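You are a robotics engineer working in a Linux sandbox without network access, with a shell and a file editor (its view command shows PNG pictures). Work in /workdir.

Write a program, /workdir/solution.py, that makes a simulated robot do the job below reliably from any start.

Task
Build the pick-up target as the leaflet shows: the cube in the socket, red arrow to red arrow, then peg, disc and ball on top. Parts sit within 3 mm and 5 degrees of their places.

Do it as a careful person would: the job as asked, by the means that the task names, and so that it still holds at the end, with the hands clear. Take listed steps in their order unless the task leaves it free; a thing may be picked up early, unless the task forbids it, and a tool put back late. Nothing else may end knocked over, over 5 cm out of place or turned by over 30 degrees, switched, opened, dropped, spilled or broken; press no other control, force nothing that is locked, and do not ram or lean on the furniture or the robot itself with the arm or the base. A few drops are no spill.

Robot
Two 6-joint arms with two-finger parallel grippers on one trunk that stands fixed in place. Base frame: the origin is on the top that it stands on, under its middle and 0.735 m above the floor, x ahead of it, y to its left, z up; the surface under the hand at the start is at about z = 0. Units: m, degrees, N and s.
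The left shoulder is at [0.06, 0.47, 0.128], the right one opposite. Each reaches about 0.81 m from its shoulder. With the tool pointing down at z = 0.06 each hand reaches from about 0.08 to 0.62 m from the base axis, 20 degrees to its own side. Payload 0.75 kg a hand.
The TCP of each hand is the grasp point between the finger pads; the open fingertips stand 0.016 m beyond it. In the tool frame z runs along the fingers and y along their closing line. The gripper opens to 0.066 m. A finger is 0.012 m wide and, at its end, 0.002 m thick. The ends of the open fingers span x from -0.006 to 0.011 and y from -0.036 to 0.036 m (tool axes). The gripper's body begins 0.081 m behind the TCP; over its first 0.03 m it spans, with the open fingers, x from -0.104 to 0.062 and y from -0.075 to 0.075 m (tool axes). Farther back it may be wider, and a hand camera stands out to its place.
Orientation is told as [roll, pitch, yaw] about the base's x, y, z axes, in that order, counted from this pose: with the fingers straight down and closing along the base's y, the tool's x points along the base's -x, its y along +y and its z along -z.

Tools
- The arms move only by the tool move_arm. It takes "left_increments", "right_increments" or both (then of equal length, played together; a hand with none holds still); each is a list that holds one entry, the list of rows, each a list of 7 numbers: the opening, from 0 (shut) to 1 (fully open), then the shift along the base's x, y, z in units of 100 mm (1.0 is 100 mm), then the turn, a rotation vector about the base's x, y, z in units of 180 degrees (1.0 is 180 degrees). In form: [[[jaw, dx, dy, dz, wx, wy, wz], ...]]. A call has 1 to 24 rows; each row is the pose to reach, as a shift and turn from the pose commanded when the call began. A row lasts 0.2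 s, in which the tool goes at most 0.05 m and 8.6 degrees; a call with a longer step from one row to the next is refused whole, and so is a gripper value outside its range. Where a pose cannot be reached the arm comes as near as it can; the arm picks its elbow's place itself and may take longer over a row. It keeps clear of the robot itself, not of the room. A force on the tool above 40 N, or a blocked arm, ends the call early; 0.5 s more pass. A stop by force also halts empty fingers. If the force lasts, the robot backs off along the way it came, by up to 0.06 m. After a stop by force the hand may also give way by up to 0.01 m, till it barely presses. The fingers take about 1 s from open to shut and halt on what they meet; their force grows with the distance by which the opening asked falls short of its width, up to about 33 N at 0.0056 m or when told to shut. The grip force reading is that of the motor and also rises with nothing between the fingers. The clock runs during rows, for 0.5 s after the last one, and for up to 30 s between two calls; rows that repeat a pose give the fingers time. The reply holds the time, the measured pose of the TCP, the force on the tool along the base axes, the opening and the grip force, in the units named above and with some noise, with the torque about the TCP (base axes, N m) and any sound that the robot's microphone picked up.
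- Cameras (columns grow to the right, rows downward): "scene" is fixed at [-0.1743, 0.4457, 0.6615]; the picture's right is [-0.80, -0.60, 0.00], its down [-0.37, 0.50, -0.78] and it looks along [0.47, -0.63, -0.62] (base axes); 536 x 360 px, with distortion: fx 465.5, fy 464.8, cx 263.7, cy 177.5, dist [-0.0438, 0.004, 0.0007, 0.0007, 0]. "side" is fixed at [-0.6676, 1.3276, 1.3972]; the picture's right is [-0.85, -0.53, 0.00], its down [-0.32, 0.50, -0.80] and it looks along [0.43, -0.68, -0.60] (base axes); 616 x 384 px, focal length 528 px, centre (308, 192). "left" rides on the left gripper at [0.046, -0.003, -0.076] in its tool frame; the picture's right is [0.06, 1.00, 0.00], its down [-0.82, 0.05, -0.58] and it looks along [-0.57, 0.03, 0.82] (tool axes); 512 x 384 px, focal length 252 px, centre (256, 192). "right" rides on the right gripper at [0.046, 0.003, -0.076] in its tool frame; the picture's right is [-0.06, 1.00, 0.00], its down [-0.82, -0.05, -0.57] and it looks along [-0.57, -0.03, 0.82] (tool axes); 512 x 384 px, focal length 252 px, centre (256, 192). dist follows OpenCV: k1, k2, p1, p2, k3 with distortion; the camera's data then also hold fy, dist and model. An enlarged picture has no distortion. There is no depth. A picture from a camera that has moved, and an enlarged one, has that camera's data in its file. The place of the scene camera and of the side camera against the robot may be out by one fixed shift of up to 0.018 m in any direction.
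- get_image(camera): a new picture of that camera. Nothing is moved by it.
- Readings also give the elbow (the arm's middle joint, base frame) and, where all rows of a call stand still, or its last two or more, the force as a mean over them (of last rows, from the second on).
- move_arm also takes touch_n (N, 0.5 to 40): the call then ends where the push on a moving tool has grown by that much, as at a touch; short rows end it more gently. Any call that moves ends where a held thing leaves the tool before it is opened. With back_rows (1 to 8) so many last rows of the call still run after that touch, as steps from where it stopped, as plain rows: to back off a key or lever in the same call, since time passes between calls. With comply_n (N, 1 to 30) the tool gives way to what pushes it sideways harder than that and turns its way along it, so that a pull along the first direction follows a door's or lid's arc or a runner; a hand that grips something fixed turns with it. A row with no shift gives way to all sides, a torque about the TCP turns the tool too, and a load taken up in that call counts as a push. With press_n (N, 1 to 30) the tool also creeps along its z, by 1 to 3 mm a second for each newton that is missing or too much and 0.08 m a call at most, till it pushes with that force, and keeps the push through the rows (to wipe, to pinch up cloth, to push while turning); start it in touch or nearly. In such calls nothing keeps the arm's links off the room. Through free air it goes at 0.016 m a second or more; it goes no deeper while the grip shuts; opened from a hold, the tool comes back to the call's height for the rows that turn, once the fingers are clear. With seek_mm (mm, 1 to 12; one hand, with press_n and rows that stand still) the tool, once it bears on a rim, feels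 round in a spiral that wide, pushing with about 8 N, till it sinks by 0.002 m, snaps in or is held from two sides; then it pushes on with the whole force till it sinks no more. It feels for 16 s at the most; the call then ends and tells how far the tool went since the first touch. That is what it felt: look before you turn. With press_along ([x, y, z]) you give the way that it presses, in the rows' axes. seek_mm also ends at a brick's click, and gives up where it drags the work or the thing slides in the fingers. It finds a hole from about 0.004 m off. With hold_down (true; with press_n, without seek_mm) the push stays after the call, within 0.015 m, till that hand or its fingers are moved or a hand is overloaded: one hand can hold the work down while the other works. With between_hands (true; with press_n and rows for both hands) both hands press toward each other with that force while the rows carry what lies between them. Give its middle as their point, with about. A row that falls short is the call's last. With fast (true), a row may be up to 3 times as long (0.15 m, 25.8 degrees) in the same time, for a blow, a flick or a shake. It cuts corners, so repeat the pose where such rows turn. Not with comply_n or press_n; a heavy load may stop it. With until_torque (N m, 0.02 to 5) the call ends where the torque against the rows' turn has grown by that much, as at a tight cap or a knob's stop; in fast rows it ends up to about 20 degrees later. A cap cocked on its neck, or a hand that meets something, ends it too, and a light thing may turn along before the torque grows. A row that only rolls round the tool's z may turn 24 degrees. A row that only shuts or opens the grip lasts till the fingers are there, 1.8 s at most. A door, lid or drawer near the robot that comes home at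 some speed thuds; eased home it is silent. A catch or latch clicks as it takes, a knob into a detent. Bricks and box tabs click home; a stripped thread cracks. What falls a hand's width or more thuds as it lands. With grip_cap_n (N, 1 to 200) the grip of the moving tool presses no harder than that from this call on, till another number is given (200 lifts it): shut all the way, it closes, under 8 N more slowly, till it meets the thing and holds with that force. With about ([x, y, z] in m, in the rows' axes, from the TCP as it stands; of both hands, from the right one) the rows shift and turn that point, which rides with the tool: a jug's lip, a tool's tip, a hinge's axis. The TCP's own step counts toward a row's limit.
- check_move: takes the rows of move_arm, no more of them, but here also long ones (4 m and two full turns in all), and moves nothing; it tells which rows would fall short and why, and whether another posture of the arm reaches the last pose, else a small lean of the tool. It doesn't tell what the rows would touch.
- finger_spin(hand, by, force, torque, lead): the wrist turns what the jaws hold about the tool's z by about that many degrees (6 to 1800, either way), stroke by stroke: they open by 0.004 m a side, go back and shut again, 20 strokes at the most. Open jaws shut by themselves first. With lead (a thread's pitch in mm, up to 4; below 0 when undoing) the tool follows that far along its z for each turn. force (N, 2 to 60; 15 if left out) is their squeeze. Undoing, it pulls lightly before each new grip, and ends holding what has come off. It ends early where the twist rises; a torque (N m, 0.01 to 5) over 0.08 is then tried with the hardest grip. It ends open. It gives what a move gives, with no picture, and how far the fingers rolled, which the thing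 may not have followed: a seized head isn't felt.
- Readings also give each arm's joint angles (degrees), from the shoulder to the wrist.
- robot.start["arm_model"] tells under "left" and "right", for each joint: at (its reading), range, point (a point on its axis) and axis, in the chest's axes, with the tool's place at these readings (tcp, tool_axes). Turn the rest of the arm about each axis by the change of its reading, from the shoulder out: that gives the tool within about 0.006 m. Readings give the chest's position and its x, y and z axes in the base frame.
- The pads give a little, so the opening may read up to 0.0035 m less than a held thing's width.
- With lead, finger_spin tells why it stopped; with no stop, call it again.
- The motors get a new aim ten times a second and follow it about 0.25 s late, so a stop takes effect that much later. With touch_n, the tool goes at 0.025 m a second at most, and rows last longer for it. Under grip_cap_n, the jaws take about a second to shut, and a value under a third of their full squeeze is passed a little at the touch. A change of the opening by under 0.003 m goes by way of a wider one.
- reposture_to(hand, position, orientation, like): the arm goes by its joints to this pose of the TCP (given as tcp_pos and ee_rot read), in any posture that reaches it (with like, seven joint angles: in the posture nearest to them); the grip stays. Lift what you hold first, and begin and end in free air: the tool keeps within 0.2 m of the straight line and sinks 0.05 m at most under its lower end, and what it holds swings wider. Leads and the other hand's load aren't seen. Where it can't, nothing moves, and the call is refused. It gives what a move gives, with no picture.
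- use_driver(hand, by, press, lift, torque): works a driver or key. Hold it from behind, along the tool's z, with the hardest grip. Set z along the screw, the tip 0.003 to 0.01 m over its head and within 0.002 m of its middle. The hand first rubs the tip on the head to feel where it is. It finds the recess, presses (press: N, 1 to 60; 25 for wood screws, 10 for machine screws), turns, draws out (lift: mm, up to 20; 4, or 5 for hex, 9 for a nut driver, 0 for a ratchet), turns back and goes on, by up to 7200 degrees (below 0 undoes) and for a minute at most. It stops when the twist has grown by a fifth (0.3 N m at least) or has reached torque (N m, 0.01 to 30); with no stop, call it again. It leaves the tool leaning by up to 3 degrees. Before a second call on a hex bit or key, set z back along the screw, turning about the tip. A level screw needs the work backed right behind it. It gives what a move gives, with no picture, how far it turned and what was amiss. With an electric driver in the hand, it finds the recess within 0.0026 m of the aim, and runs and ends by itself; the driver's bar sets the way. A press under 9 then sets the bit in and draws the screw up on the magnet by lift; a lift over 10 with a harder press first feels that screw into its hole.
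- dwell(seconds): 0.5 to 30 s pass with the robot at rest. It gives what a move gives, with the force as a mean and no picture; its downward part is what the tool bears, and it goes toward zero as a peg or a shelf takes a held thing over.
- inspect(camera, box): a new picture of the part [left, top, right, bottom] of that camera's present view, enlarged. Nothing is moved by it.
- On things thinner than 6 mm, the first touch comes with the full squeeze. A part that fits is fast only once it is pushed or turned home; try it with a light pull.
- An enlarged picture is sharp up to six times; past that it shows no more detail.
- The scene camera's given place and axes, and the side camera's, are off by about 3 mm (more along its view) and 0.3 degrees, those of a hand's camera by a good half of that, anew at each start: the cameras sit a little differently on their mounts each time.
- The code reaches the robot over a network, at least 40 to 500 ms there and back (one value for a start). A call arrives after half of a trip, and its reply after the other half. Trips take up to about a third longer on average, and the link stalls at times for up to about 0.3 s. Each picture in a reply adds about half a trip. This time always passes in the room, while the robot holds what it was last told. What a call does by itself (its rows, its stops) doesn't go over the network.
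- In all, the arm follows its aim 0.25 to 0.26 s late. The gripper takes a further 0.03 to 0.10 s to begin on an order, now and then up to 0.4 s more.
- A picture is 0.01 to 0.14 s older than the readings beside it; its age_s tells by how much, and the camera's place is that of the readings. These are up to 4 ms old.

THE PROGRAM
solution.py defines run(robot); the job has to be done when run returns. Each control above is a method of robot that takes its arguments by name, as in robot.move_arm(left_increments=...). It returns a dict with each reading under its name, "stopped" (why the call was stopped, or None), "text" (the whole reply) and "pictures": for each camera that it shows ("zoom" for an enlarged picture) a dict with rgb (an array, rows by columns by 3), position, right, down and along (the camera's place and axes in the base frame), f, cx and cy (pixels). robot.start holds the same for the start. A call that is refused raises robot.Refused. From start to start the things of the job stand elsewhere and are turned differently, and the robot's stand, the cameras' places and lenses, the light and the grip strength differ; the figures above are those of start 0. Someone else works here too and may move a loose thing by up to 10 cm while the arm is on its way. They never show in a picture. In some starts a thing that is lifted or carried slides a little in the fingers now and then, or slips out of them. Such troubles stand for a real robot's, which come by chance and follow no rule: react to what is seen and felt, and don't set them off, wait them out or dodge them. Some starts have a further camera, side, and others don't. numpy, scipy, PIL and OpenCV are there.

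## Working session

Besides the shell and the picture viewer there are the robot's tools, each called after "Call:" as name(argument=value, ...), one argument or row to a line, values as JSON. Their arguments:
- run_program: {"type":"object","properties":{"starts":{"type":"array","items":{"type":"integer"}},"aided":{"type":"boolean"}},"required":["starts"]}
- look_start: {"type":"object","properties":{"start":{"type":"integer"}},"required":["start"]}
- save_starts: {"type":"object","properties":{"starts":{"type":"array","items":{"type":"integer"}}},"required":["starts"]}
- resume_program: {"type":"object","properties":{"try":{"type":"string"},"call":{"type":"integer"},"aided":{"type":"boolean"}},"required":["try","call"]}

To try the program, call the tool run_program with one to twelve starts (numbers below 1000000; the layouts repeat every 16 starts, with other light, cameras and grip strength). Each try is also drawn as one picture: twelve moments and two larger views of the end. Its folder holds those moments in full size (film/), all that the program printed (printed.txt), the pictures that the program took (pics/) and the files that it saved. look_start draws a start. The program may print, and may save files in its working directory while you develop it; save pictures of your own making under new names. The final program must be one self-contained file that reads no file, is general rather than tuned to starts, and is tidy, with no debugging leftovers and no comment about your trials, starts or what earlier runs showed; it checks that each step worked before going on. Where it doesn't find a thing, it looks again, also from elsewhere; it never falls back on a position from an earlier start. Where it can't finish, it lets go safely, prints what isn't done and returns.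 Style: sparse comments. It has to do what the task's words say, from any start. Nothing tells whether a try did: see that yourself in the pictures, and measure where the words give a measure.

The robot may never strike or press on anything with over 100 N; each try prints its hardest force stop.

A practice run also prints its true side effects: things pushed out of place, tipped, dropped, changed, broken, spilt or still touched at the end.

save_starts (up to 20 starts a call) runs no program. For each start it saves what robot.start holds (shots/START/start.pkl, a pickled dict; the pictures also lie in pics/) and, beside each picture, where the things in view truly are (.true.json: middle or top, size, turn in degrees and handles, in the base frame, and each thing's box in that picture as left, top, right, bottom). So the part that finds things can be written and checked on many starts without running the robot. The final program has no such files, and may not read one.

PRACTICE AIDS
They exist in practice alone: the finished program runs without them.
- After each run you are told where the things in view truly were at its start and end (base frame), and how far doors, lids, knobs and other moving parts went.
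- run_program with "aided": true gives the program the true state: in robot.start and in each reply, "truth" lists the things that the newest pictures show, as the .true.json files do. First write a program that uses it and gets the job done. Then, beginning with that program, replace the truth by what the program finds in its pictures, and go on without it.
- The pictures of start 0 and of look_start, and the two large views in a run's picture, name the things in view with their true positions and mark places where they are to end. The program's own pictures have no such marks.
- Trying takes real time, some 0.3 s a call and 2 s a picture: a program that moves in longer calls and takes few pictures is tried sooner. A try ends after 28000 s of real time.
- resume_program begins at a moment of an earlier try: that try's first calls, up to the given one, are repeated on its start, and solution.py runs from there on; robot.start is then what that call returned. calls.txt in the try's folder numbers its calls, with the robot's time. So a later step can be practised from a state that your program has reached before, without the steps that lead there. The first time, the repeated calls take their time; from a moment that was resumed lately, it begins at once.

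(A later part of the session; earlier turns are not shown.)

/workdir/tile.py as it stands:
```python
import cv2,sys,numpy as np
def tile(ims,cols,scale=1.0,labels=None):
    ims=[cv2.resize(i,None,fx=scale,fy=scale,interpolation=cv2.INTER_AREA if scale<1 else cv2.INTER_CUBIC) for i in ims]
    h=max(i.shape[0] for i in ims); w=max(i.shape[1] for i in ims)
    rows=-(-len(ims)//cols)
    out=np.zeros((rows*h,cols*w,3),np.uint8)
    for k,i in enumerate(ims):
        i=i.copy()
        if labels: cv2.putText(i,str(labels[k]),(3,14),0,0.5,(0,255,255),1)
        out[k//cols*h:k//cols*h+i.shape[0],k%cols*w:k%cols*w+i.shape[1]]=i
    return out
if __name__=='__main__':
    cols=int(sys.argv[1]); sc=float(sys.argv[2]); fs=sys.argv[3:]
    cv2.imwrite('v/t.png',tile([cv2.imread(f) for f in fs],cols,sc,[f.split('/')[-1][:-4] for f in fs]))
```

```bash
cd /workdir && cat src/e_job.py
```

```text
# ---------------------------------------------------------------- the job

TCP = np.zeros(3)


class Job:
    def __init__(self, robot):
        self.robot = robot
        self.arms = {side: Arm(robot, side) for side in SIDES}
        self.fixed_cameras = {name: np.eye(4) for name in ("scene", "side") if name in robot.start["pictures"]}
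        self.sizes = {name: np.array(p["rgb"].shape[1::-1]) for name, p in robot.start["pictures"].items()}
        self.lenses = {}
        self.at = {}
        self.built = []

    # ------------------------------------------------------------ looking

    def solids(self, *without):
        return [s for name, T in self.at.items() if name not in without for s in solids_of(name, T)]

    def obstacles(self, arm, *without):
        solids = self.solids(*without) + fixtures()
        for other in self.arms.values():
            if other is not arm:
                solids.append(Solid(other.tool @ shift(z=-0.1), (0.11, 0.12)))
        return solids

    def view(self, camera, picture):
        if camera in self.fixed_cameras:
            return View(picture, self.fixed_cameras[camera])
        arm = self.arms[camera]
        view = View(picture, camera_correction(camera, arm.q, arm.error))
        for s in (-1, 1):
            inner = arm.width / 2
            for corners in (finger_corners(arm.width, s), grid((-0.02, 0.029), (s * inner, s * (inner + 0.03)), (-0.052, -0.06))):
                view.cover(apply(arm.tool, corners), view.f * 0.018)
        return view

    def whole(self, camera):
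        picture = self.robot.get_image(camera=camera)["pictures"][camera]
        view = self.view(camera, picture)
        mount = inverse(self.arms[camera].tool) @ view.T if camera in self.arms else camera_pose(picture)
        self.lenses[camera] = (mount, view.f, view.centre)
        return view

    def close_up(self, camera, points, margin):
        """An enlarged picture around these points, or None if they are out of the camera's view."""
        if camera not in self.lenses:
            self.whole(camera)
        mount, f, centre = self.lenses[camera]
        c = apply(inverse((self.arms[camera].tool if camera in self.arms else self.fixed_cameras[camera]) @ mount), points)
        size = self.sizes[camera]
        if c[:, 2].min() < 0.015:
            return None
        pixels, pad = c[:, :2] / c[:, 2:] * f + centre, margin * f / c[:, 2].mean()
        low, high = np.maximum(pixels.min(0) - pad, 0), np.minimum(pixels.max(0) + pad, size)
        if (high - low).min() < 8:
            return None
        extent = size * np.clip(((high - low) / size).max(), 0.19, 0.98)
        low = np.clip((low + high - extent) / 2, 0, size - extent)
        box = [int(v) for v in np.r_[low, low + extent]]
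        return self.view(camera, self.robot.inspect(camera=camera, box=box)["pictures"]["zoom"])

    def occluders(self, name):
        held = [s for arm in self.arms.values() if arm.load not in (None, name)
                for s in solids_of(arm.load, arm.tool @ arm.in_hand)]
        return self.solids(name) + held

    def track(self, camera, name, T, span=0.012, slack=1.0, view=None):
        """Measures a thing that should be within span of T, and tilted from it by slack at most."""
        if view is None:
            points = np.concatenate([c.points for c in SHAPES[name].contours])
            view = self.close_up(camera, apply(T, points), span + 0.004)
        if view is None:
            return NO_FIT
        others = self.occluders(name)
        guess = slide(view, name, T, span, others, True)[0]
        prior = stiffness((slack, slack, 8), (0.02, 0.02, 0.002 + 0.002 * slack))
        return fit(view, name, guess, prior, others)

    def spot(self, camera, name):
        """Searches the whole picture of one camera for a thing."""
        view = self.whole(camera)
        known = {other: T for other, T in self.at.items() if other != name}
        best = NO_FIT
        for place in candidates(view, name, known):
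            reach = {"leaflet": 0, "plate": 0.085, "peg": 0.05}.get(name, 0.035)
            close = self.close_up(camera, place[:3, 3] + globe(reach, 40), 0.012) if reach else view
            if close is not None:
                found = identify(close, name, place, self.occluders(name), 1.0)
                if found.score > best.score and found.seen > 0.3:
                    best = found
            if best.score > 0.7:
                break
        return best

    def find(self, name, needed=0.55):
        """Looks for a thing with the fixed cameras, then with the hands' cameras from several places."""
        self.at.pop(name, None)
        for camera, lookout in [(c, None) for c in self.fixed_cameras] + self.lookouts():
            try:
                if lookout is not None:
                    self.travel(self.arms[camera], lookout)
            except Trouble:
                continue
            found = self.spot(camera, name)
            if found.score > needed:
                self.at[name] = levelled(name, found.T, 6)
                return found
        raise Trouble(f"the {name} is nowhere to be seen")

    def lookouts(self):
        return [(side, shift(*shoulder_of(side)[:2], z) @ turn(2, s * bearing) @ shift(out) @ turn(1, 12) @ DOWN)
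                for bearing, out, z in ((65, 0.27, 0.25), (30, 0.24, 0.28), (95, 0.25, 0.22), (-5, 0.22, 0.28))
                for side, s in SIDES.items()]

    def measure_load(self, arm, view=None):
        """Measures how the part sits in the fingers."""
        name, tool = arm.load, arm.tool
        if arm.width < PARTS[name].width - 0.008:
            raise Trouble(f"the {name} is not in the fingers")
        T = tool @ arm.in_hand
        view = view or self.close_up(arm.side, apply(T, SHAPES[name].contours[0].points), 0.008)
        prior = stiffness((2, 12, 3), (0.006, 0.002, 0.008), tool[:3, :3])
        others = self.occluders(name)
        best = fit(view, name, T, prior, others, (12, 8, 5, 3, 2, 2))
        for pivot in (0, -12, 12, -25, 25) if best.score < 0.75 else ():
            guess = slide(view, name, tool @ turn(1, pivot) @ arm.in_hand, 0.012, others)[0]
            best = max(best, fit(view, name, guess, prior, others, (12, 8, 5, 3, 2, 2)), key=lambda f: f.score)
        if best.score < 0.45:
            raise Trouble(f"the {name} cannot be made out in the fingers")
        arm.in_hand = inverse(tool) @ best.T

    # ------------------------------------------------------------ moving

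    def travel(self, arm, T):
        for other in self.arms.values():
            if other is not arm:
                self.park(other)
        arm.follow(route(arm, arm.joints_for(T), self.obstacles(arm)))

    def park(self, arm):
        T = shift(0.38, shoulder_of(arm.side)[1], 0.2) @ DOWN
        if np.linalg.norm(arm.tool[:3, 3] - T[:3, 3]) > 0.05:
            arm.follow(route(arm, arm.joints_for(T), self.obstacles(arm)))

    # ------------------------------------------------------------ calibrating

    def viewpoints(self, arm, target, roll, tilt, distance):
        """A clear tool pose near the one asked for, from which the hand's camera sees the target."""
        line = target - shoulder_of(arm.side)
        options = grid(roll + np.arange(-30, 31, 15), np.arange(-10, 51, 6), distance + np.array([0, 0.04, 0.08]))
        tools = (shift(*target) @ turn(2, np.degrees(np.arctan2(line[1], line[0]))) @ turn(1, -options[:, 1])
                 @ turn(2, options[:, 0]) @ DOWN)
        ahead = np.array([0.046, 0, -0.076]) + options[:, 2:] * unit(np.array([-0.24, 0, 1]))
        tools[:, :3, 3] -= (tools[:, :3, :3] @ ahead[..., None])[..., 0]
        q = arm.joints_for(tools)
        room = np.minimum(*clearances(arm, q, arm.width, self.obstacles(arm)))
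        cost = (((options - (roll, tilt, distance)) / (25, 20, 0.06)) ** 2).sum(1) + posture_cost(q)
        cost[room < 0.04] = np.inf
        return tools[cost.argmin()] if np.isfinite(cost.min()) else None

    def calibrate(self):
        """Finds the errors of the joint readings and camera mounts from several views of the plate."""
        plate, sightings = self.at["plate"], []
        for arm in self.arms.values():
            for roll, tilt, distance in ((0, 0, 0.29), (60, 0, 0.23), (0, 28, 0.23), (-60, 0, 0.23), (0, 5, 0.21)):
                T = self.viewpoints(arm, plate[:3, 3], roll, tilt, distance)
                if T is None:
                    continue
                self.travel(arm, T)
                first = not any(side == arm.side for side, *_ in sightings)
                found = self.track(arm.side, "plate", plate, *((0.05, 5) if first else (0.02, 3)))
                if found.score < 0.6:
                    continue
                as_read = inverse(camera_correction(arm.side, arm.q, arm.error)) @ found.T
                spread = inverse(found.information + stiffness((5,) * 3, (0.02,) * 3))
                spread += inverse(stiffness((0.15, 0.15, 0.1), (0.0003,) * 3))
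                sightings.append((arm.side, arm.q, as_read, np.linalg.cholesky(inverse(spread)).T))
                plate = self.solve_errors(sightings)
            if sum(side == arm.side for side, *_ in sightings) < 2:
                raise Trouble(f"the {arm.side} hand did not get a good view of the plate")
            self.park(arm)
        change = plate @ inverse(self.at["plate"])
        self.at = {name: shift(*(plate - self.at["plate"])[:3, 3]) @ T for name, T in self.at.items()}
        self.at["plate"] = plate
        for camera in self.fixed_cameras:
            found = self.track(camera, "plate", plate, 0.04, 0.3)
            if found.score > 0.5:
                self.fixed_cameras[camera] = shift(*(plate - found.T)[:3, 3]) @ self.fixed_cameras[camera]

    def solve_errors(self, sightings):
        usual = np.r_[0.5, 0.7, 0.7, 3, 3, 3, 0.25, 0.25, 0.25, 2, 2, 2]
        seen = self.at["plate"]

        def plate_at(x):
            return shift(seen[0, 3] + x[0] / 1000, seen[1, 3] + x[1] / 1000, PLATE_TOP) @ turn(2, heading(seen) + x[2])

        def misses(x):
            errors, plate = dict(zip(SIDES, x[3:].reshape(2, 12))), plate_at(x)
            return np.concatenate([weight @ offset(camera_correction(side, q, errors[side]) @ T, plate)
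                                   for side, q, T, weight in sightings] + [x / np.r_[10, 10, 0.6, usual, usual]])

        x = least_squares(misses, np.r_[0, 0, 0, np.concatenate([arm.error for arm in self.arms.values()])],
                          loss="soft_l1", f_scale=2, max_nfev=15).x
        for arm, error in zip(self.arms.values(), x[3:].reshape(2, 12)):
            arm.error = error
        return plate_at(x)

    # ------------------------------------------------------------ taking and setting

    def pick(self, name, transfer):
        arm, grip, T = transfer.arm, transfer.grip, transfer.start
        arm.opening = opening_for(name)
        self.at[name] = T
        self.travel(arm, T @ grip @ shift(z=-0.075))
        for standoff in (0.04, 0.0, None):
            found = self.track(arm.side, name, T, 0.016 if standoff else 0.008)
            if found.score < 0.55 or np.linalg.norm((found.T - transfer.start)[:2, 3]) > 0.025:
                if not standoff:
                    arm.line(arm.tool @ shift(z=-0.06))
                raise Trouble(f"the {name} is not where it was")
            T = self.at[name] = levelled(name, found.T, 4)
            if standoff == 0:
                arm.settle(T @ grip @ shift(z=-0.04), TCP, 0.002, 0.004, 1.5, 2)
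            if standoff is not None:
                arm.line(T @ grip @ shift(z=-standoff), 0.008)
        arm.settle(T @ grip, TCP, 0.0015, 0.002, 1.5, 4)
        arm.set_jaws(0.0)
        if abs(arm.width - PARTS[name].width + 0.001) > 0.005:
            arm.set_jaws(opening_for(name))
            arm.line(arm.tool @ shift(z=-0.06))
            raise Trouble(f"the fingers did not close on the {name}")
        del self.at[name]
        arm.load, arm.in_hand = name, inverse(arm.tool) @ T
        arm.in_hand[1, 3] = 0
        arm.line(shift(z=0.045) @ arm.tool, 0.007)
        self.measure_load(arm)

    def seat_of(self, name):
        part = PARTS[name]
        top = apply(self.at[part.base], np.array([[0, 0, part.seat]]))[0]
        return shift(*top) @ turn(2, heading(self.at["plate"]))

    def tool_for(self, arm, goal, like=None):
        """The tool pose that puts the held part at goal; a round part keeps the turn it has with like."""
        name = arm.load
        if name == "cube":
            return goal @ inverse(arm.in_hand)
        T = (arm.tool if like is None else like) @ arm.in_hand
        if name != "ball":
            T = aimed(T, T[:3, 2], goal[:3, 2])
        return pose(T[:3, :3], goal[:3, 3]) @ inverse(arm.in_hand)

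    def choose_stand(self, arm, goal):
        """The best tool pose for setting down the held part as it now sits in the fingers."""
        name = arm.load
        tools = self.tool_for(arm, goal)[None]
        if name != "cube":
            about = goal if name != "ball" else pose(None, goal[:3, 3])
            tools = about @ turn(2, np.arange(0, 360, 10)) @ inverse(about) @ tools[0]
        extra = 0
        if name == "ball":
            tools, extra = grips(name, False)
            extra = np.tile(extra, len(tools))
            tools = tools.reshape(-1, 4, 4)
            tools[:, :3, 3] = goal[:3, 3] - tools[:, :3, :3] @ arm.in_hand[:3, 3]
        cost = grip_costs(arm, name, np.eye(4), tools[None], self.obstacles(arm), True)[0] + extra
        if not np.isfinite(cost.min()):
            raise Trouble(f"the {name} cannot be set down as it is held")
        return tools[cost.argmin()]

    def measure_seat(self, arm, span):
        """Measures the held part and the thing that it goes on."""
        name = arm.load
        base = PARTS[name].base
        found = self.track(arm.side, base, self.at[base], span, 1.5 if base in ("peg", "disc") else 0.5)
        self.measure_load(arm)
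        if found.score < 0.5:
            return False
        self.at[base] = found.T
        return True

    def insert(self, arm):
        name, part = arm.load, PARTS[arm.load]
        stand = self.choose_stand(arm, self.seat_of(name))
        self.travel(arm, shift(z=part.entry + 0.03) @ stand)
        if not self.measure_seat(arm, 0.008):
            raise Trouble(f"the {part.base} is not where it was")
        gap, bite = 0.004, 0.005
        for attempt in range(8):
            arm.line(shift(z=part.entry + gap + 0.004) @ self.tool_for(arm, self.seat_of(name), stand), 0.006)
            self.measure_seat(arm, 0.003)
            seated = self.tool_for(arm, self.seat_of(name), stand)
            tip = apply(arm.in_hand, np.array([[0, 0, -part.half_height * (name != "ball")]]))[0]
            # The last millimetres are made by the shoulder alone, which moves without jumps.
            entering = arm.joints_for(shift(z=part.entry - 0.001) @ seated)
            slope = (apply(arm.tool_at(entering + [0, 1, 0, 0, 0, 0]), tip[None]) - apply(arm.tool_at(entering), tip[None]))[0, 2]
            poised = arm.tool_at(entering + [0, (gap + 0.001) / slope, 0, 0, 0, 0])
            ok = arm.settle(poised, tip, 0.7 * part.play, 0.002, tries=14)

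            def height():
                return (apply(arm.tool, tip[None]) - apply(seated, tip[None]))[0, 2]

            print(name, "poised", ok, np.round((apply(arm.tool, tip[None]) - apply(poised, tip[None]))[0] * 1000, 2), np.round(np.degrees(offset(arm.tool, poised)[:3]), 2), "h", round(height() * 1000, 1))
            aim = max(part.entry - bite - 0.002, -0.002)
            drop = np.array([0, (aim - height()) / slope, 0, 0, 0, 0])
            arm.follow([arm.q + drop * k / 6 for k in range(1, 7)], False)
            print(name, "entered", round(height() * 1000, 1), "of", part.entry * 1000, arm.force)
            if height() < max(part.entry - bite + 0.001, 0.0015):
                break
            arm.line(shift(z=gap + 0.003) @ arm.tool, 0.004, False)
        else:
            raise Trouble(f"the {name} does not go in")
        for _ in range(3 if name != "ball" else 0):
            before = height()
            arm.line(shift(z=-before - 0.003) @ arm.tool, 0.004, False)
            print(name, "pushed", round(height() * 1000, 1), arm.force)
            if before - height() < 0.001:
                break
        self.release(arm)

    def set_aside(self, arm, goal):
        stand = self.choose_stand(arm, goal)
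        self.travel(arm, shift(z=0.04) @ stand)
        self.measure_load(arm)
        stand = self.tool_for(arm, goal, stand)
        arm.line(shift(z=0.008) @ stand, 0.008)
        arm.line(shift(z=-0.003) @ stand, 0.003, False)
        self.release(arm)

    def release(self, arm):
        name = arm.load
        self.at[name] = arm.tool @ arm.in_hand
        arm.load = None
        arm.set_jaws(opening_for(name))
        arm.line(arm.tool @ shift(z=-0.06), 0.008)

    # ------------------------------------------------------------ the steps

    def is_seated(self, arm, name):
        """Measures a part and the thing below it from where the hand is."""
        base = PARTS[name].base
        below = self.track(arm.side, base, self.at[base], 0.005)
        if below.score > 0.5:
            self.at[base] = below.T
        found = self.track(arm.side, name, self.at[name], 0.006, 2)
        if found.score < 0.5:
            return False
        self.at[name] = found.T
        seat = self.seat_of(name)
        miss = offset(found.T, seat)
        askew = 0 if name == "ball" else np.degrees(np.linalg.norm(miss[:3])) if name == "cube" else angle(found.T[:3, 2], UP)
        print(name, "seated?", np.round(miss[3:] * 1000, 1), round(askew, 1), round(below.score, 2), round(found.score, 2))
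        return np.hypot(*miss[3:5]) < 0.003 and abs(miss[5]) < 0.003 and askew < 5

    def plan(self, name):
        arms = list(self.arms.values())
        solids = self.solids(name) + fixtures()
        best = best_transfer(arms, name, self.at[name], self.seat_of(name), solids, solids)
        print(name, "plan", round(best.cost, 2), best.arm and best.arm.side)
        if best.arm is None:
            raise Trouble(f"no grip is found for the {name}")
        return best

    def add(self, name):
        self.find(name)
        transfer = self.plan(name)
        self.pick(name, transfer)
        self.insert(transfer.arm)
        if not self.is_seated(transfer.arm, name):
            print(f"the {name} does not sit in its place")

    def survey(self):
        for name in ("leaflet", "plate", "ball", "peg", "cube", "disc"):
            self.find(name, 0.4 if name == "leaflet" else 0.55)
        foot = shift(*self.at["peg"][:2, 3])
        view = self.close_up("scene", foot[:3, 3] + ring(0.12, 0), 0.0)
        found = identify(view, "holder", foot, self.occluders("holder"), 0.5)
        if found.score > 0.4:
            self.at["holder"] = levelled("holder", found.T, 6)

    def work(self):
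        self.survey()
        self.calibrate()
        self.survey_again = None
        for name in PARTS:
            self.add(name)
        for arm in self.arms.values():
            self.park(arm)


def run(robot):
    Job(robot).work()
```

```bash
cd /workdir && cat dev/wrap.py dev/e5.py dev/ov.py dev/lay.py; ls; ls dev; ls runs 2>/dev/null | head -30
```

```text
# ---- development wrapper
import pickle as _pk, time as _tm, traceback as _tb
np.set_printoptions(precision=2, suppress=True, linewidth=170)
_N = {'drilled cube': 'cube', 'round peg': 'peg', 'cup disc': 'disc', 'hard ball': 'ball', 'leaflet': 'leaflet'}
class _Rec:
    def __init__(s, robot):
        s.r = robot; s.start = robot.start; s.Refused = robot.Refused; s.log = []; s.truth = {}; s.fits = []; s.t = 0
    def __getattr__(s, name):
        def call(**kw):
            r = getattr(s.r, name)(**kw)
            for t in r.get('truth') or []:
                if t['name'] in _N: s.truth[_N[t['name']]] = t
            s.t = r.get('time_s', s.t)
            c = dict(r); c['pictures'] = {k: {a: b for a, b in p.items() if a != 'rgb'} for k, p in r['pictures'].items()}
            s.log.append((name, kw, c))
            if r.get('stopped') or 'short' in r['text'] or 'sound' in r['text'] or 'heard' in r['text']:
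                print('   !!', len(s.log), r.get('stopped'), [l for l in r['text'].split('\n') if 'short' in l or 'sound' in l or 'heard' in l])
            return r
        return call
_run = run
def _debug(rec):
    global fit, print
    import builtins
    def print(*a): builtins.print(f'[{len(rec.log)}]', *a)
    _fit = fit
    def fit(view, name, T, prior, others, *a):
        f = _fit(view, name, T, prior, others, *a)
        rec.fits.append((getattr(view, 'call', None), name, view.T, T, f.T, f.score, prior, [(s.place, s.half, s.pad) for s in others], np.packbits(view.covered > 0) if not rec.fits or rec.fits[-1][0] != view.call else None))
        return f
    _vi = View.__init__
    def vi(s, *a): _vi(s, *a); s.call = len(rec.log)
    View.__init__ = vi
    def tr(name, T):
        t = rec.truth.get(name)
        if T is None: return ''
        return f"{T[:3,3]*1000} tilt {angle(T[:3,2],UP):.1f} hd {heading(T):.1f}" + (f" | true {np.array(t['centre'])*1000} tilt {t['tilt']} yaw {t['yaw']}" if t else '')
    def wrap(meth, after):
        old = getattr(Job, meth)
        def new(s, *a, **k):
            r = old(s, *a, **k); after(s, r, *a); return r
        setattr(Job, meth, new)
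    wrap('track', lambda s, r, cam, name, *a: print(f'  track {cam} {name} {r.score:.2f} seen {r.seen:.2f}', tr(name, r.T)))
    wrap('spot', lambda s, r, cam, name, *a: print(f'  spot {cam} {name} {r.score:.2f} seen {r.seen:.2f} marks {r.marks:.2f}', tr(name, r.T)))
    wrap('measure_load', lambda s, r, arm, *a: print(f'  load {arm.load} {rec.fits[-1][5]:.2f} w {arm.width} in', arm.in_hand[:3, 3] * 1000, np.degrees(np.arcsin(arm.in_hand[:2, 2])), tr(arm.load, arm.tool @ arm.in_hand)))
    wrap('calibrate', lambda s, r: print('  calib', tr('plate', s.at['plate']), *[a.error for a in s.arms.values()], *[T[:3, 3] * 1000 for T in s.fixed_cameras.values()]))
def run(robot):
    rec = _Rec(robot); _debug(rec); t0 = _tm.process_time()
    try:
        _run(rec)
    except Exception:
        print(_tb.format_exc())
    _pk.dump(dict(log=rec.log, fits=rec.fits, start=robot.start), open('log.pkl', 'wb'))
    print('cpu', round(_tm.process_time() - t0), 'sim', rec.t)
def _poise(arm, T, point, sideways, gap, mode, tries=14):
    aim = apply(T, point[None])[0]
    def landing(q):
        return apply(arm.tool_at(arm.lowered(q, point, aim[2])), point[None])[0, :2]
    for attempt in range(tries + 1):
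        q = arm.q.copy()
        miss = aim[:2] - landing(q)
        height = apply(arm.tool, point[None])[0, 2] - aim[2]
        askew = np.degrees(np.linalg.norm(offset(T, arm.tool_at(arm.lowered(q, point, aim[2])))[:3])) > 1.0
        if np.hypot(*miss) < sideways and not askew or attempt == tries:
            return attempt
        if askew:
            want = arm.joints_for(T)
            q = np.where(np.abs(want - arm.lowered(q, point, aim[2])) > 0.25, want, q)
            q[1] = arm.q[1]
            miss = aim[:2] - landing(q)
        slopes = np.array([landing(q + 0.1 * np.eye(6)[j]) - landing(q) for j in (0, 2)]).T / 0.1
        step = np.linalg.solve(slopes, miss)
        size = np.abs(step) * np.linalg.norm(slopes, axis=0)
        q[[0, 2]] += step * ((size > 0.7 * sideways) | (size == size.max()))
        if not 0.6 * gap < apply(arm.tool_at(q), point[None])[0, 2] - aim[2] < 2 * gap:
            q = arm.lowered(q, point, aim[2] + 1.3 * gap)
        arm.follow([q] * (1 if mode == 0 else 2))
        if mode == 2:
            arm.send([np.where(SHOULDER, arm.command, arm.q + arm.lead.mean(0))])
def _run(robot):
    job = Job(robot); rng = np.random.default_rng(1); point = np.array([0, 0, 0.04])
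    for side, s in SIDES.items():
        arm = job.arms[side]
        for other in job.arms.values():
            if other is not arm: job.park(other)
        for (x, y, yaw) in ((0.25, 0.05 * s, 0), (0.25, -0.08 * s, 90 * s)):
            T0 = shift(x, y, 0.15) @ turn(2, yaw + 60 * s) @ turn(1, -8) @ DOWN
            job.travel(arm, shift(z=0.03) @ T0)
            for k in range(12):
                mode = k % 3
                T = shift(*rng.normal(0, 0.002, 2), -0.01) @ T0
                arm.line(shift(*rng.normal(0, 0.002, 2), 0.008) @ T, 0.006)
                n = _poise(arm, T, point, 0.0005, 0.004, mode)
                aim = apply(T, point[None])[0]
                goal = arm.lowered(arm.q, point, aim[2]); pred = apply(arm.tool_at(goal), point[None])[0]; q0 = arm.q
                if mode == 1: arm.command = arm.command.copy(); arm.send([np.where(SHOULDER, arm.command, arm.q + arm.lead.mean(0))]); q0 = arm.q
                arm.follow([q0 + SHOULDER * (goal[1] - q0[1]) * i / 4 for i in range(1, 5)], False)
                got = apply(arm.tool, point[None])[0]
                print(side, y, 'mode', mode, 'n', n, 'pred', (pred - aim)[:2] * 1000, 'got', (got - aim) * 1000, 'dq', arm.q - goal, 'half', np.diff(arm.lead, axis=0)[0] / 2)
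                arm.line(shift(z=0.03) @ T0)
"""overlay of the fits of a run: ov.py RUN call [call...]"""
import sys, pickle, glob, json, numpy as np, cv2
sys.path.insert(0, '/workdir')
from core import *
import core
from tile import tile
def load(run):
    run = glob.glob(f'/workdir/runs/{run}*')[-1] if not run.startswith('/') else run
    L = pickle.load(open(run + '/log.pkl', 'rb'))
    files = sorted(f for f in glob.glob(run + '/pics/*.png') if not f.split('/')[-1].startswith('000'))
    calls = [i + 1 for i, (n, kw, r) in enumerate(L['log']) if r['pictures']]
    assert len(files) == len(calls), (len(files), len(calls))
    L['files'] = dict(zip(calls, files)); L['run'] = run
    return L
def picture(L, call):
    p = dict(list(L['log'][call - 1][2]['pictures'].values())[0])
    p['rgb'] = cv2.imread(L['files'][call])[..., ::-1].copy()
    return p
def view_of(L, call):
    fs = [f for f in L['fits'] if f[0] == call]
    p = picture(L, call)
    if not fs: return View(p, np.eye(4)), fs
    v = View(p, fs[0][2] @ inverse(camera_pose(p)))
    m = [f[8] for f in fs if f[8] is not None]
    if m: v.covered = np.unpackbits(m[0])[:v.covered.size].reshape(v.covered.shape).astype(np.float32)
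    return v, fs
def draw(v, name, T, others, im=None, k=1.5):
    if im is None:
        im = cv2.resize(np.clip(v.rgb * (1 - 0.0 * v.covered[..., None]), 0, 255).astype(np.uint8), None, fx=k, fy=k, interpolation=cv2.INTER_CUBIC)
        cs, _ = cv2.findContours(cv2.resize(v.covered, None, fx=k, fy=k).astype(np.uint8), cv2.RETR_LIST, cv2.CHAIN_APPROX_SIMPLE)
        cv2.drawContours(im, cs, -1, (0, 128, 255), 1)
    if T is None: return im
    numbers, points, normals, visible = outline(v, name, T, others)
    px = v.project(points)
    good = np.zeros(len(px), bool)
    for n in set(numbers):
        kk = numbers == n
        d, c = find_edges(v, px[kk], normals[kk], SHAPES[name].contours[n].hue, 2)
        good[kk] = c & (np.abs(d) < 1)
    for p, vis, g in zip(px, visible, good):
        cv2.circle(im, tuple(np.round((p + .5) * k - .5).astype(int).clip(-9999, 9999).tolist()), 1, (0, 255, 0) if vis and g else (255, 0, 255) if vis else (90, 90, 255), -1)
    return im
if __name__ == '__main__':
    L = load(sys.argv[1]); ims = []; labels = []
    for c in map(int, sys.argv[2:]):
        v, fs = view_of(L, c); im = draw(v, None, None, None, k=1.2); lab = str(c)
        for name in dict.fromkeys(f[1] for f in fs):
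            f = max((f for f in fs if f[1] == name), key=lambda f: f[5])
            im = draw(v, name, f[4], [Solid(*s) for s in f[7]], im, 1.2); lab += f' {name} {f[5]:.2f}'
        ims.append(im[..., ::-1]); labels.append(lab)
    cv2.imwrite('/workdir/v/t.png', tile(ims, min(3, len(ims)), 1, labels))
import json,glob,numpy as np
N={'drilled cube':'cube','round peg':'peg','cup disc':'disc','hard ball':'ball'}
def layout(s):
    d={}
    for f in glob.glob(f'/workdir/shots/{s}/pics/*.true.json'):
        j=json.load(open(f)); j=j if isinstance(j,list) else j.get('things',j)
        for t in j: d[N.get(t['name'],t['name'])]=t
    return d
if __name__=='__main__':
  for s in range(16):
    d=layout(s); p=np.array(d['peg']['centre'][:2])+(-0.008,0.162)
    print(s,'plate',p.round(2),*[f"{n}({(d[n]['centre'][0]-p[0])*100:.0f},{(d[n]['centre'][1]-p[1])*100:.0f})" for n in d if n!='peg'], d['leaflet']['yaw'])
core.py
dev
mk.sh
mont.py
pics
runs
shots
solution.py
src
start0
tile.py
v
D8.pkl
c1.py
c2.py
c3.py
c4.py
c5.py
creep.py
creep2.py
e1.py
e2.py
e3.py
e4.py
e5.py
e6.py
e7.py
kin.py
lay.py
ov.py
refine.py
seq.py
seq2.py
t_find.py
tau.py
vis0.py
wrap.py
002_start1
003_start13
004_start8
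005_start8
006_start4
006_start8
007_start9
008_start8
009_start8
010_start8
011_start8
012_start8
```

View /workdir/start0/pics/000_scene.png

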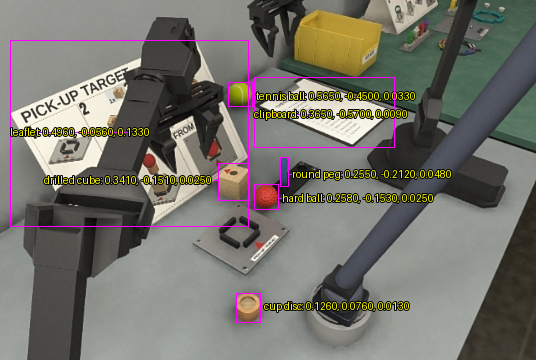

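```bash
cd /workdir && ls runs/008_start8 | head; cat runs/008_start8/printed.txt | cut -c1-220; python3 dev/lay.py
```

```text
calls.txt
film
film.png
log.pkl
pics
printed.txt
solution.py
[1]   spot scene leaflet 0.82 seen 1.00 marks 0.00 [486.04 -78.1   -5.48] tilt 0.8 hd -3.5 | true [480. -77. 133.] tilt 0 yaw -93.0
[3]   spot scene plate 0.90 seen 0.97 marks 0.56 [254.52 -54.53  -1.84] tilt 0.6 hd 0.0
[5]   spot scene ball 0.87 seen 1.00 marks 0.00 [ 327.78 -163.72   15.17] tilt 0.1 hd 8.4 | true [ 318. -159.   25.] tilt 0 yaw 150.0
[7]   spot scene peg 0.72 seen 1.00 marks 0.00 [ 257.43 -207.01   47.27] tilt 0.1 hd 38.0 | true [ 255. -212.   48.] tilt 0 yaw 90.0
[9]   spot scene cube 0.98 seen 1.00 marks 0.92 [171.82 184.61  16.16] tilt 0.3 hd -176.1 | true [162. 189.  25.] tilt 0 yaw 94.0
[11]   spot scene disc 0.94 seen 1.00 marks 0.89 [254.42 192.71   7.12] tilt 0.1 hd -1.0 | true [247. 195.  13.] tilt 0 yaw -7.0
[16]   track left plate 0.98 seen 0.93 [235.04 -54.7   10.28] tilt 1.5 hd -4.1
[18]   track left plate 0.99 seen 0.84 [253.76 -51.39   6.74] tilt 0.3 hd -0.7
[20]   track left plate 0.95 seen 0.88 [249.86 -48.55   9.06] tilt 0.0 hd -0.2
[22]   track left plate 0.98 seen 0.90 [253.59 -49.56   7.02] tilt 0.6 hd -0.1
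[24]   track left plate 0.99 seen 0.84 [249.57 -46.02   7.99] tilt 0.1 hd -0.4
[28]   track right plate 0.99 seen 0.95 [234.3  -19.63   9.97] tilt 4.7 hd -2.3
[30]   track right plate 0.99 seen 0.89 [252.29 -54.11   8.02] tilt 1.3 hd -1.6
[32]   track right plate 0.97 seen 0.89 [253.05 -48.99  11.62] tilt 0.6 hd -0.7
[34]   track right plate 0.99 seen 0.85 [236.89 -51.32   8.38] tilt 0.1 hd -1.1
[36]   track right plate 0.99 seen 0.85 [238.32 -51.82   8.58] tilt 0.1 hd -0.9
[38]   track scene plate 0.92 seen 0.97 [253.77 -53.66  -0.67] tilt 0.5 hd 0.1
[40]   track side plate 0.96 seen 0.98 [254.22 -53.6   -1.36] tilt 0.4 hd -0.1
[40]   calib [240.63 -51.5    8.  ] tilt 0.0 hd -0.9 [ 0.74  0.39 -0.13 -2.02  0.3   4.07 -0.09 -0.04 -0.03  0.06 -1.17 -1.3 ] [-0.07  0.5  -0.39 -2.58  3.68 -1.57  0.01  0.02 -0.01  1.81 -1.97 -2.57] [-13.15   2.17   8.
[42]   spot scene cube 0.98 seen 1.00 marks 0.95 [158.52 186.9   25.08] tilt 0.3 hd -176.1 | true [162. 189.  25.] tilt 0 yaw 94.0
[42] cube plan 4.58 left
[45]   track left cube 0.89 seen 1.00 [159.15 187.2   26.11] tilt 0.5 hd -177.3 | true [162. 189.  25.] tilt 0 yaw 94.0
[47]   track left cube 0.96 seen 1.00 [159.01 187.05  25.86] tilt 0.6 hd -177.2 | true [162. 189.  25.] tilt 0 yaw 94.0
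[49]   track left cube 0.98 seen 0.91 [159.06 187.07  26.06] tilt 0.7 hd -177.3 | true [162. 189.  25.] tilt 0 yaw 94.0
[52]   load cube 0.99 w 0.0493 in [-0.38  0.2   9.77] [ 0.37 -0.5 ] [159.   190.25  71.71] tilt 0.6 hd -177.4 | true [162. 191.  70.] tilt 0 yaw 94.0
[55]   track left plate 0.86 seen 0.34 [240.38 -50.88   7.73] tilt 0.1 hd -1.0
[56]   load cube 0.95 w 0.0491 in [ 0.98 -0.65 13.25] [-1.86 -0.04] [238.52 -51.53  67.53] tilt 2.1 hd -1.1 | true [244. -51.  67.] tilt 2 yaw -90.0
[58]   track left plate 0.84 seen 0.32 [240.23 -51.15   7.84] tilt 0.0 hd -1.0
[59]   load cube 0.97 w 0.0491 in [ 1.69 -0.95 13.4 ] [-1.8  -0.14] [240.95 -51.21  50.36] tilt 0.2 hd -1.0 | true [246. -50.  49.] tilt 0 yaw -90.0
[60] cube poised True [0.27 0.58 0.02] [ 0.69 -0.06  0.15] h 18.5
[61] cube entered 15.1 of 14.5 [-4.1 11.6  6.9]
[64]   track left plate 0.87 seen 0.31 [240.15 -50.8    7.95] tilt 0.0 hd -1.0
[65]   load cube 0.95 w 0.0491 in [ 1.91  0.36 13.15] [-1.99 -0.37] [240.1  -50.    51.42] tilt 0.4 hd -1.0 | true [245. -49.  51.] tilt 1 yaw -90.0
[66] cube poised True [-0.4   0.14 -1.28] [0.44 0.17 0.01] h 17.2
[67] cube entered 2.7 of 14.5 [-0.8  2.5  1. ]
[68] cube pushed 1.0 [ 1.2 -3.4 13.5]
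[69] cube pushed 0.9 [-2.6  6.  11.5]
[72]   track left plate 0.97 seen 0.39 [240.42 -50.8    7.48] tilt 0.2 hd -0.9
[73]   track left cube 0.95 seen 0.89 [240.54 -51.42  33.57] tilt 0.2 hd -0.9 | true [245. -50.  33.] tilt 0 yaw -90.0
[73] cube seated? [ 0.  -0.7  1.1] 0.2 0.97 0.95
[75]   spot scene peg 0.95 seen 0.76 marks 0.00 [ 251.03 -214.1    47.71] tilt 0.1 hd -3.3 | true [ 255. -212.   48.] tilt 0 yaw 90.0
[75] peg plan 0.13 right
[78]   track right peg 0.82 seen 0.93 [ 247.87 -215.1    51.03] tilt 0.3 hd -2.5 | true [ 255. -212.   48.] tilt 0 yaw 90.0
[80]   track right peg 0.81 seen 0.93 [ 247.59 -215.08   50.28] tilt 0.4 hd -0.1 | true [ 255. -212.   48.] tilt 0 yaw 90.0
[83]   track right peg 0.83 seen 0.92 [ 247.66 -214.58   50.06] tilt 0.3 hd 1.4 | true [ 255. -212.   48.] tilt 0 yaw 90.0
[87]   load peg 0.97 w 0.0145 in [ 2.51  0.54 23.76] [-7.65  0.45] [ 247.56 -213.94   95.73] tilt 0.9 hd 1.3 | true [ 254. -212.   94.] tilt 1 yaw 91.0
[89]   track right cube 0.98 seen 0.64 [240.48 -52.45  34.36] tilt 0.4 hd -0.9 | true [245. -50.  33.] tilt 0 yaw -90.0
[90]   load peg 0.97 w 0.0145 in [ 1.63  1.1  23.64] [-7.4   0.37] [239.24 -51.84 124.14] tilt 0.1 hd 1.3 | true [244. -50. 123.] tilt 0 yaw 91.0
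[92]   track right cube 0.96 seen 0.73 [240.52 -52.59  34.51] tilt 0.4 hd -0.9 | true [245. -50.  33.] tilt 0 yaw -90.0
[93]   load peg 0.96 w 0.0145 in [ 2.83  0.56 23.95] [-7.51  0.36] [239.91 -51.98 105.43] tilt 0.1 hd 1.1 | true [245. -50. 104.] tilt 0 yaw 91.0
[98] peg poised True [ 0.36  0.17 -0.83] [-0.06 -0.03  0.11] h 33.2
[99] peg entered 29.6 of 30.0 [-4.  -8.8  4.6]
[102]   track right cube 0.95 seen 0.68 [240.4  -52.36  34.65] tilt 0.5 hd -0.9 | true [245. -50.  33.] tilt 0 yaw -90.0
[103]   load peg 0.95 w 0.0145 in [ 3.66  0.73 24.6 ] [-9.43  0.15] [239.23 -54.32 106.08] tilt 2.4 hd 0.9 | true [244. -52. 105.] tilt 2 yaw 92.0
[104] peg poised True [-0.04 -0.09  0.09] [-0.06 -0.04 -0.22] h 34.1
[105] peg entered 20.7 of 30.0 [-1.5 -2.   2. ]
[106] peg pushed 0.4 [ 0.6  2.6 12.6]
[107] peg pushed 0.4 [-0.4  0.1 11.6]
[110]   track right cube 0.89 seen 0.66 [240.01 -52.36  34.62] tilt 0.5 hd -0.9 | true [245. -50.  33.] tilt 0 yaw -90.0
[111]   track right peg 0.94 seen 0.66 [239.75 -52.87  72.5 ] tilt 0.3 hd 5.1 | true [245. -50.  70.] tilt 0 yaw 92.0
[111] peg seated? [ 0.  -0.5  2.9] 0.3 0.89 0.94
[113]   spot scene disc 0.96 seen 1.00 marks 0.91 [241.56 194.72  15.43] tilt 0.2 hd -0.1 | true [247. 195.  13.] tilt 0 yaw -7.0
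[113] disc plan 0.1 left
[116]   track left disc 0.87 seen 1.00 [243.5  194.2   14.13] tilt 0.8 hd 0.3 | true [247. 195.  13.] tilt 0 yaw -7.0
[118]   track left disc 0.89 seen 1.00 [243.43 193.91  14.07] tilt 0.8 hd -0.8 | true [247. 195.  13.] tilt 0 yaw -7.0
[121]   track left disc 0.87 seen 1.00 [243.15 194.    13.72] tilt 0.8 hd -1.0 | true [247. 195.  13.] tilt 0 yaw -7.0
[124]   load disc 0.83 w 0.0372 in [-0.41 -1.37  6.29] [-7.27  0.02] [245.41 192.32  63.58] tilt 1.6 hd -0.8 | true [249. 193.  62.] tilt 1 yaw -5.0
[126]   track left peg 0.93 seen 0.25 [240.21 -50.67  72.5 ] tilt 0.5 hd 5.1 | true [245. -50.  70.] tilt 0 yaw 92.0
[127]   load disc 0.81 w 0.037 in [-1.37 -1.48  7.37] [-9.35 -0.12] [238.15 -54.46 145.12] tilt 3.1 hd -20.9 | true [243. -55. 144.] tilt 4 yaw -21.0
[129]   track left peg 0.91 seen 0.17 [240.45 -51.07  72.5 ] tilt 1.2 hd 5.1 | true [245. -50.  70.] tilt 0 yaw 92.0
[130]   load disc 0.76 w 0.037 in [-0.91 -1.22  7.3 ] [-9.3  -0.13] [240.76 -50.92 130.85] tilt 0.4 hd -20.8 | true [245. -51. 129.] tilt 1 yaw -21.0
[131] disc poised True [-0.19 -0.14 -0.94] [ 0.    0.07 -0.02] h 15.1
[132] disc entered 10.5 of 12.0 [ 0.5 -0.4 10.6]
[135]   track left peg 0.92 seen 0.20 [240.34 -51.15  72.5 ] tilt 1.3 hd 5.1 | true [245. -51.  70.] tilt 0 yaw 92.0
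[136]   load disc 0.82 w 0.037 in [-1.23 -1.13  7.39] [-9.51 -0.17] [241.66 -52.47 133.01] tilt 0.2 hd -20.5 | true [246. -52. 132.] tilt 1 yaw -21.0
[140] disc poised True [ 0.04  0.45 -0.35] [-0.39 -0.    0.13] h 15.7
[141] disc entered 4.7 of 12.0 [-1.5  4.1  1.6]
[142] disc pushed -2.2 [ 0.9 -2.   3.1]
[143] disc pushed -2.7 [-3.6  9.1 -0.2]
[146]   track left peg 0.06 seen 0.08 [233.56 -49.26  72.5 ] tilt 1.3 hd 5.1 | true [245. -50.  70.] tilt 0 yaw 92.0
[147]   track left disc 0.85 seen 1.00 [240.51 -50.   110.48] tilt 1.0 hd -21.7 | true [245. -50. 109.] tilt 0 yaw -22.0
[147] disc seated? [-0.2  2.  -3. ] 1.0 0.06 0.85
[147] the disc does not sit in its place
[149]   spot scene ball 0.84 seen 0.67 marks 0.00 [ 314.21 -161.12   24.29] tilt 0.2 hd 20.2 | true [ 318. -159.   25.] tilt 0 yaw 150.0
[149] ball plan 0.31 right
[152]   track right ball 0.89 seen 1.00 [ 311.86 -162.4    26.32] tilt 0.1 hd -0.4 | true [ 318. -159.   25.] tilt 0 yaw 150.0
[154]   track right ball 0.86 seen 1.00 [ 311.52 -162.21   26.33] tilt 0.3 hd 0.3 | true [ 318. -159.   25.] tilt 0 yaw 150.0
[156]   track right ball 0.81 seen 1.00 [ 311.38 -162.23   26.3 ] tilt 0.2 hd 3.4 | true [ 318. -159.   25.] tilt 0 yaw 150.0
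[159]   load ball 0.80 w 0.0481 in [-0.19  0.54  3.08] [-7.45  0.47] [ 310.89 -160.66   71.56] tilt 7.1 hd 0.0 | true [ 317. -157.   70.] tilt 1 yaw 150.0
[161]   track right disc 0.80 seen 0.44 [239.86 -52.11 111.97] tilt 0.7 hd -24.6 | true [245. -50. 109.] tilt 0 yaw -22.0
[162]   load ball 0.77 w 0.0481 in [-1.11  0.87  2.7 ] [-4.08  1.61] [239.21 -48.69 177.88] tilt 4.6 hd -16.1 | true [244. -47. 176.] tilt 0 yaw 135.0
[164]   track right disc 0.75 seen 0.29 [239.92 -52.26 111.06] tilt 0.5 hd -25.2 | true [245. -50. 109.] tilt 0 yaw -22.0
[165]   load ball 0.82 w 0.0481 in [-0.01  0.42  3.13] [-32.49   1.34] [239.53 -53.01 156.36] tilt 33.1 hd -17.8 | true [244. -51. 154.] tilt 1 yaw 135.0
[170] ball poised True [-0.36  0.11 -0.  ] [ 0.37 -0.21 -0.06] h 7.7
[171] ball entered -0.4 of 3.7 [-2.9 -6.1 -0.9]
[174]   track right disc 0.50 seen 0.07 [240.82 -52.33 110.66] tilt 0.5 hd -27.1 | true [245. -50. 109.] tilt 0 yaw -22.0
[175]   track right ball 0.82 seen 1.00 [239.83 -52.52 144.98] tilt 31.3 hd -19.4 | true [245. -50. 143.] tilt 1 yaw 135.0
[175] ball seated? [ 0.2 -0.2 -0.5] 0 0.5 0.82
[176] cpu 12 sim 209.9
0 plate [ 0.25 -0.05] cube(9,-10) disc(-12,13) ball(1,-10) leaflet(25,-1) tennis ball(32,-40) clipboard(12,-52) -93.0
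1 plate [0.2 0. ] cube(-4,29) disc(-3,14) ball(3,-7) leaflet(24,-8) tennis ball(32,-40) camera(29,50) -94.0
2 plate [ 0.25 -0.05] cube(7,38) disc(-11,23) ball(9,-18) leaflet(22,11) tennis ball(32,-40) -89.0
3 plate [ 0.35 -0.05] cube(-17,-3) disc(17,34) ball(-2,5) leaflet(23,-9) tennis ball(32,-40) -79.0
4 plate [ 0.25 -0.05] cube(-11,2) disc(3,-9) ball(8,4) leaflet(25,-1) -94.0
5 plate [ 0.25 -0.05] cube(4,30) disc(-12,-2) ball(-6,-29) leaflet(18,-8) tennis ball(32,-40) clipboard(12,-52) -80.0
6 plate [ 0.2 -0.1] cube(8,35) disc(8,-11) ball(-2,-9) leaflet(24,-8) tennis ball(32,-40) clipboard(12,-52) -92.0
7 plate [0.2  0.05] cube(-12,14) disc(1,24) ball(-8,-14) leaflet(22,10) tennis ball(32,-40) camera(29,50) -85.0
8 plate [ 0.25 -0.05] cube(-8,24) disc(0,24) ball(7,-11) leaflet(23,-3) tennis ball(32,-40) camera(29,50) clipboard(12,-52) -93.0
9 plate [0.3 0. ] cube(-12,12) disc(3,13) ball(2,-10) leaflet(25,1) tennis ball(32,-40) -89.0
10 plate [ 0.2  -0.05] cube(8,19) disc(-1,18) ball(10,-20) leaflet(26,2) tennis ball(32,-40) clipboard(12,-52) camera(29,50) -89.0
11 plate [ 0.25 -0.1 ] cube(9,-2) disc(-0,9) ball(-1,-32) leaflet(24,-1) -92.0
12 plate [ 0.3 -0.1] cube(-1,11) disc(-4,35) ball(-6,2) leaflet(17,1) tennis ball(32,-40) clipboard(12,-52) -96.0
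13 plate [0.25 0.1 ] cube(0,14) disc(-3,21) ball(-1,6) clipboard(12,-52) tennis ball(32,-40) camera(29,50) leaflet(19,3) -94.0
14 plate [0.25 0.05] cube(10,-10) disc(6,15) ball(14,-24) leaflet(26,2) tennis ball(32,-40) clipboard(12,-52) -90.0
15 plate [0.3 0.1] cube(-3,11) disc(-22,10) ball(5,-29) leaflet(17,2) -86.0
```

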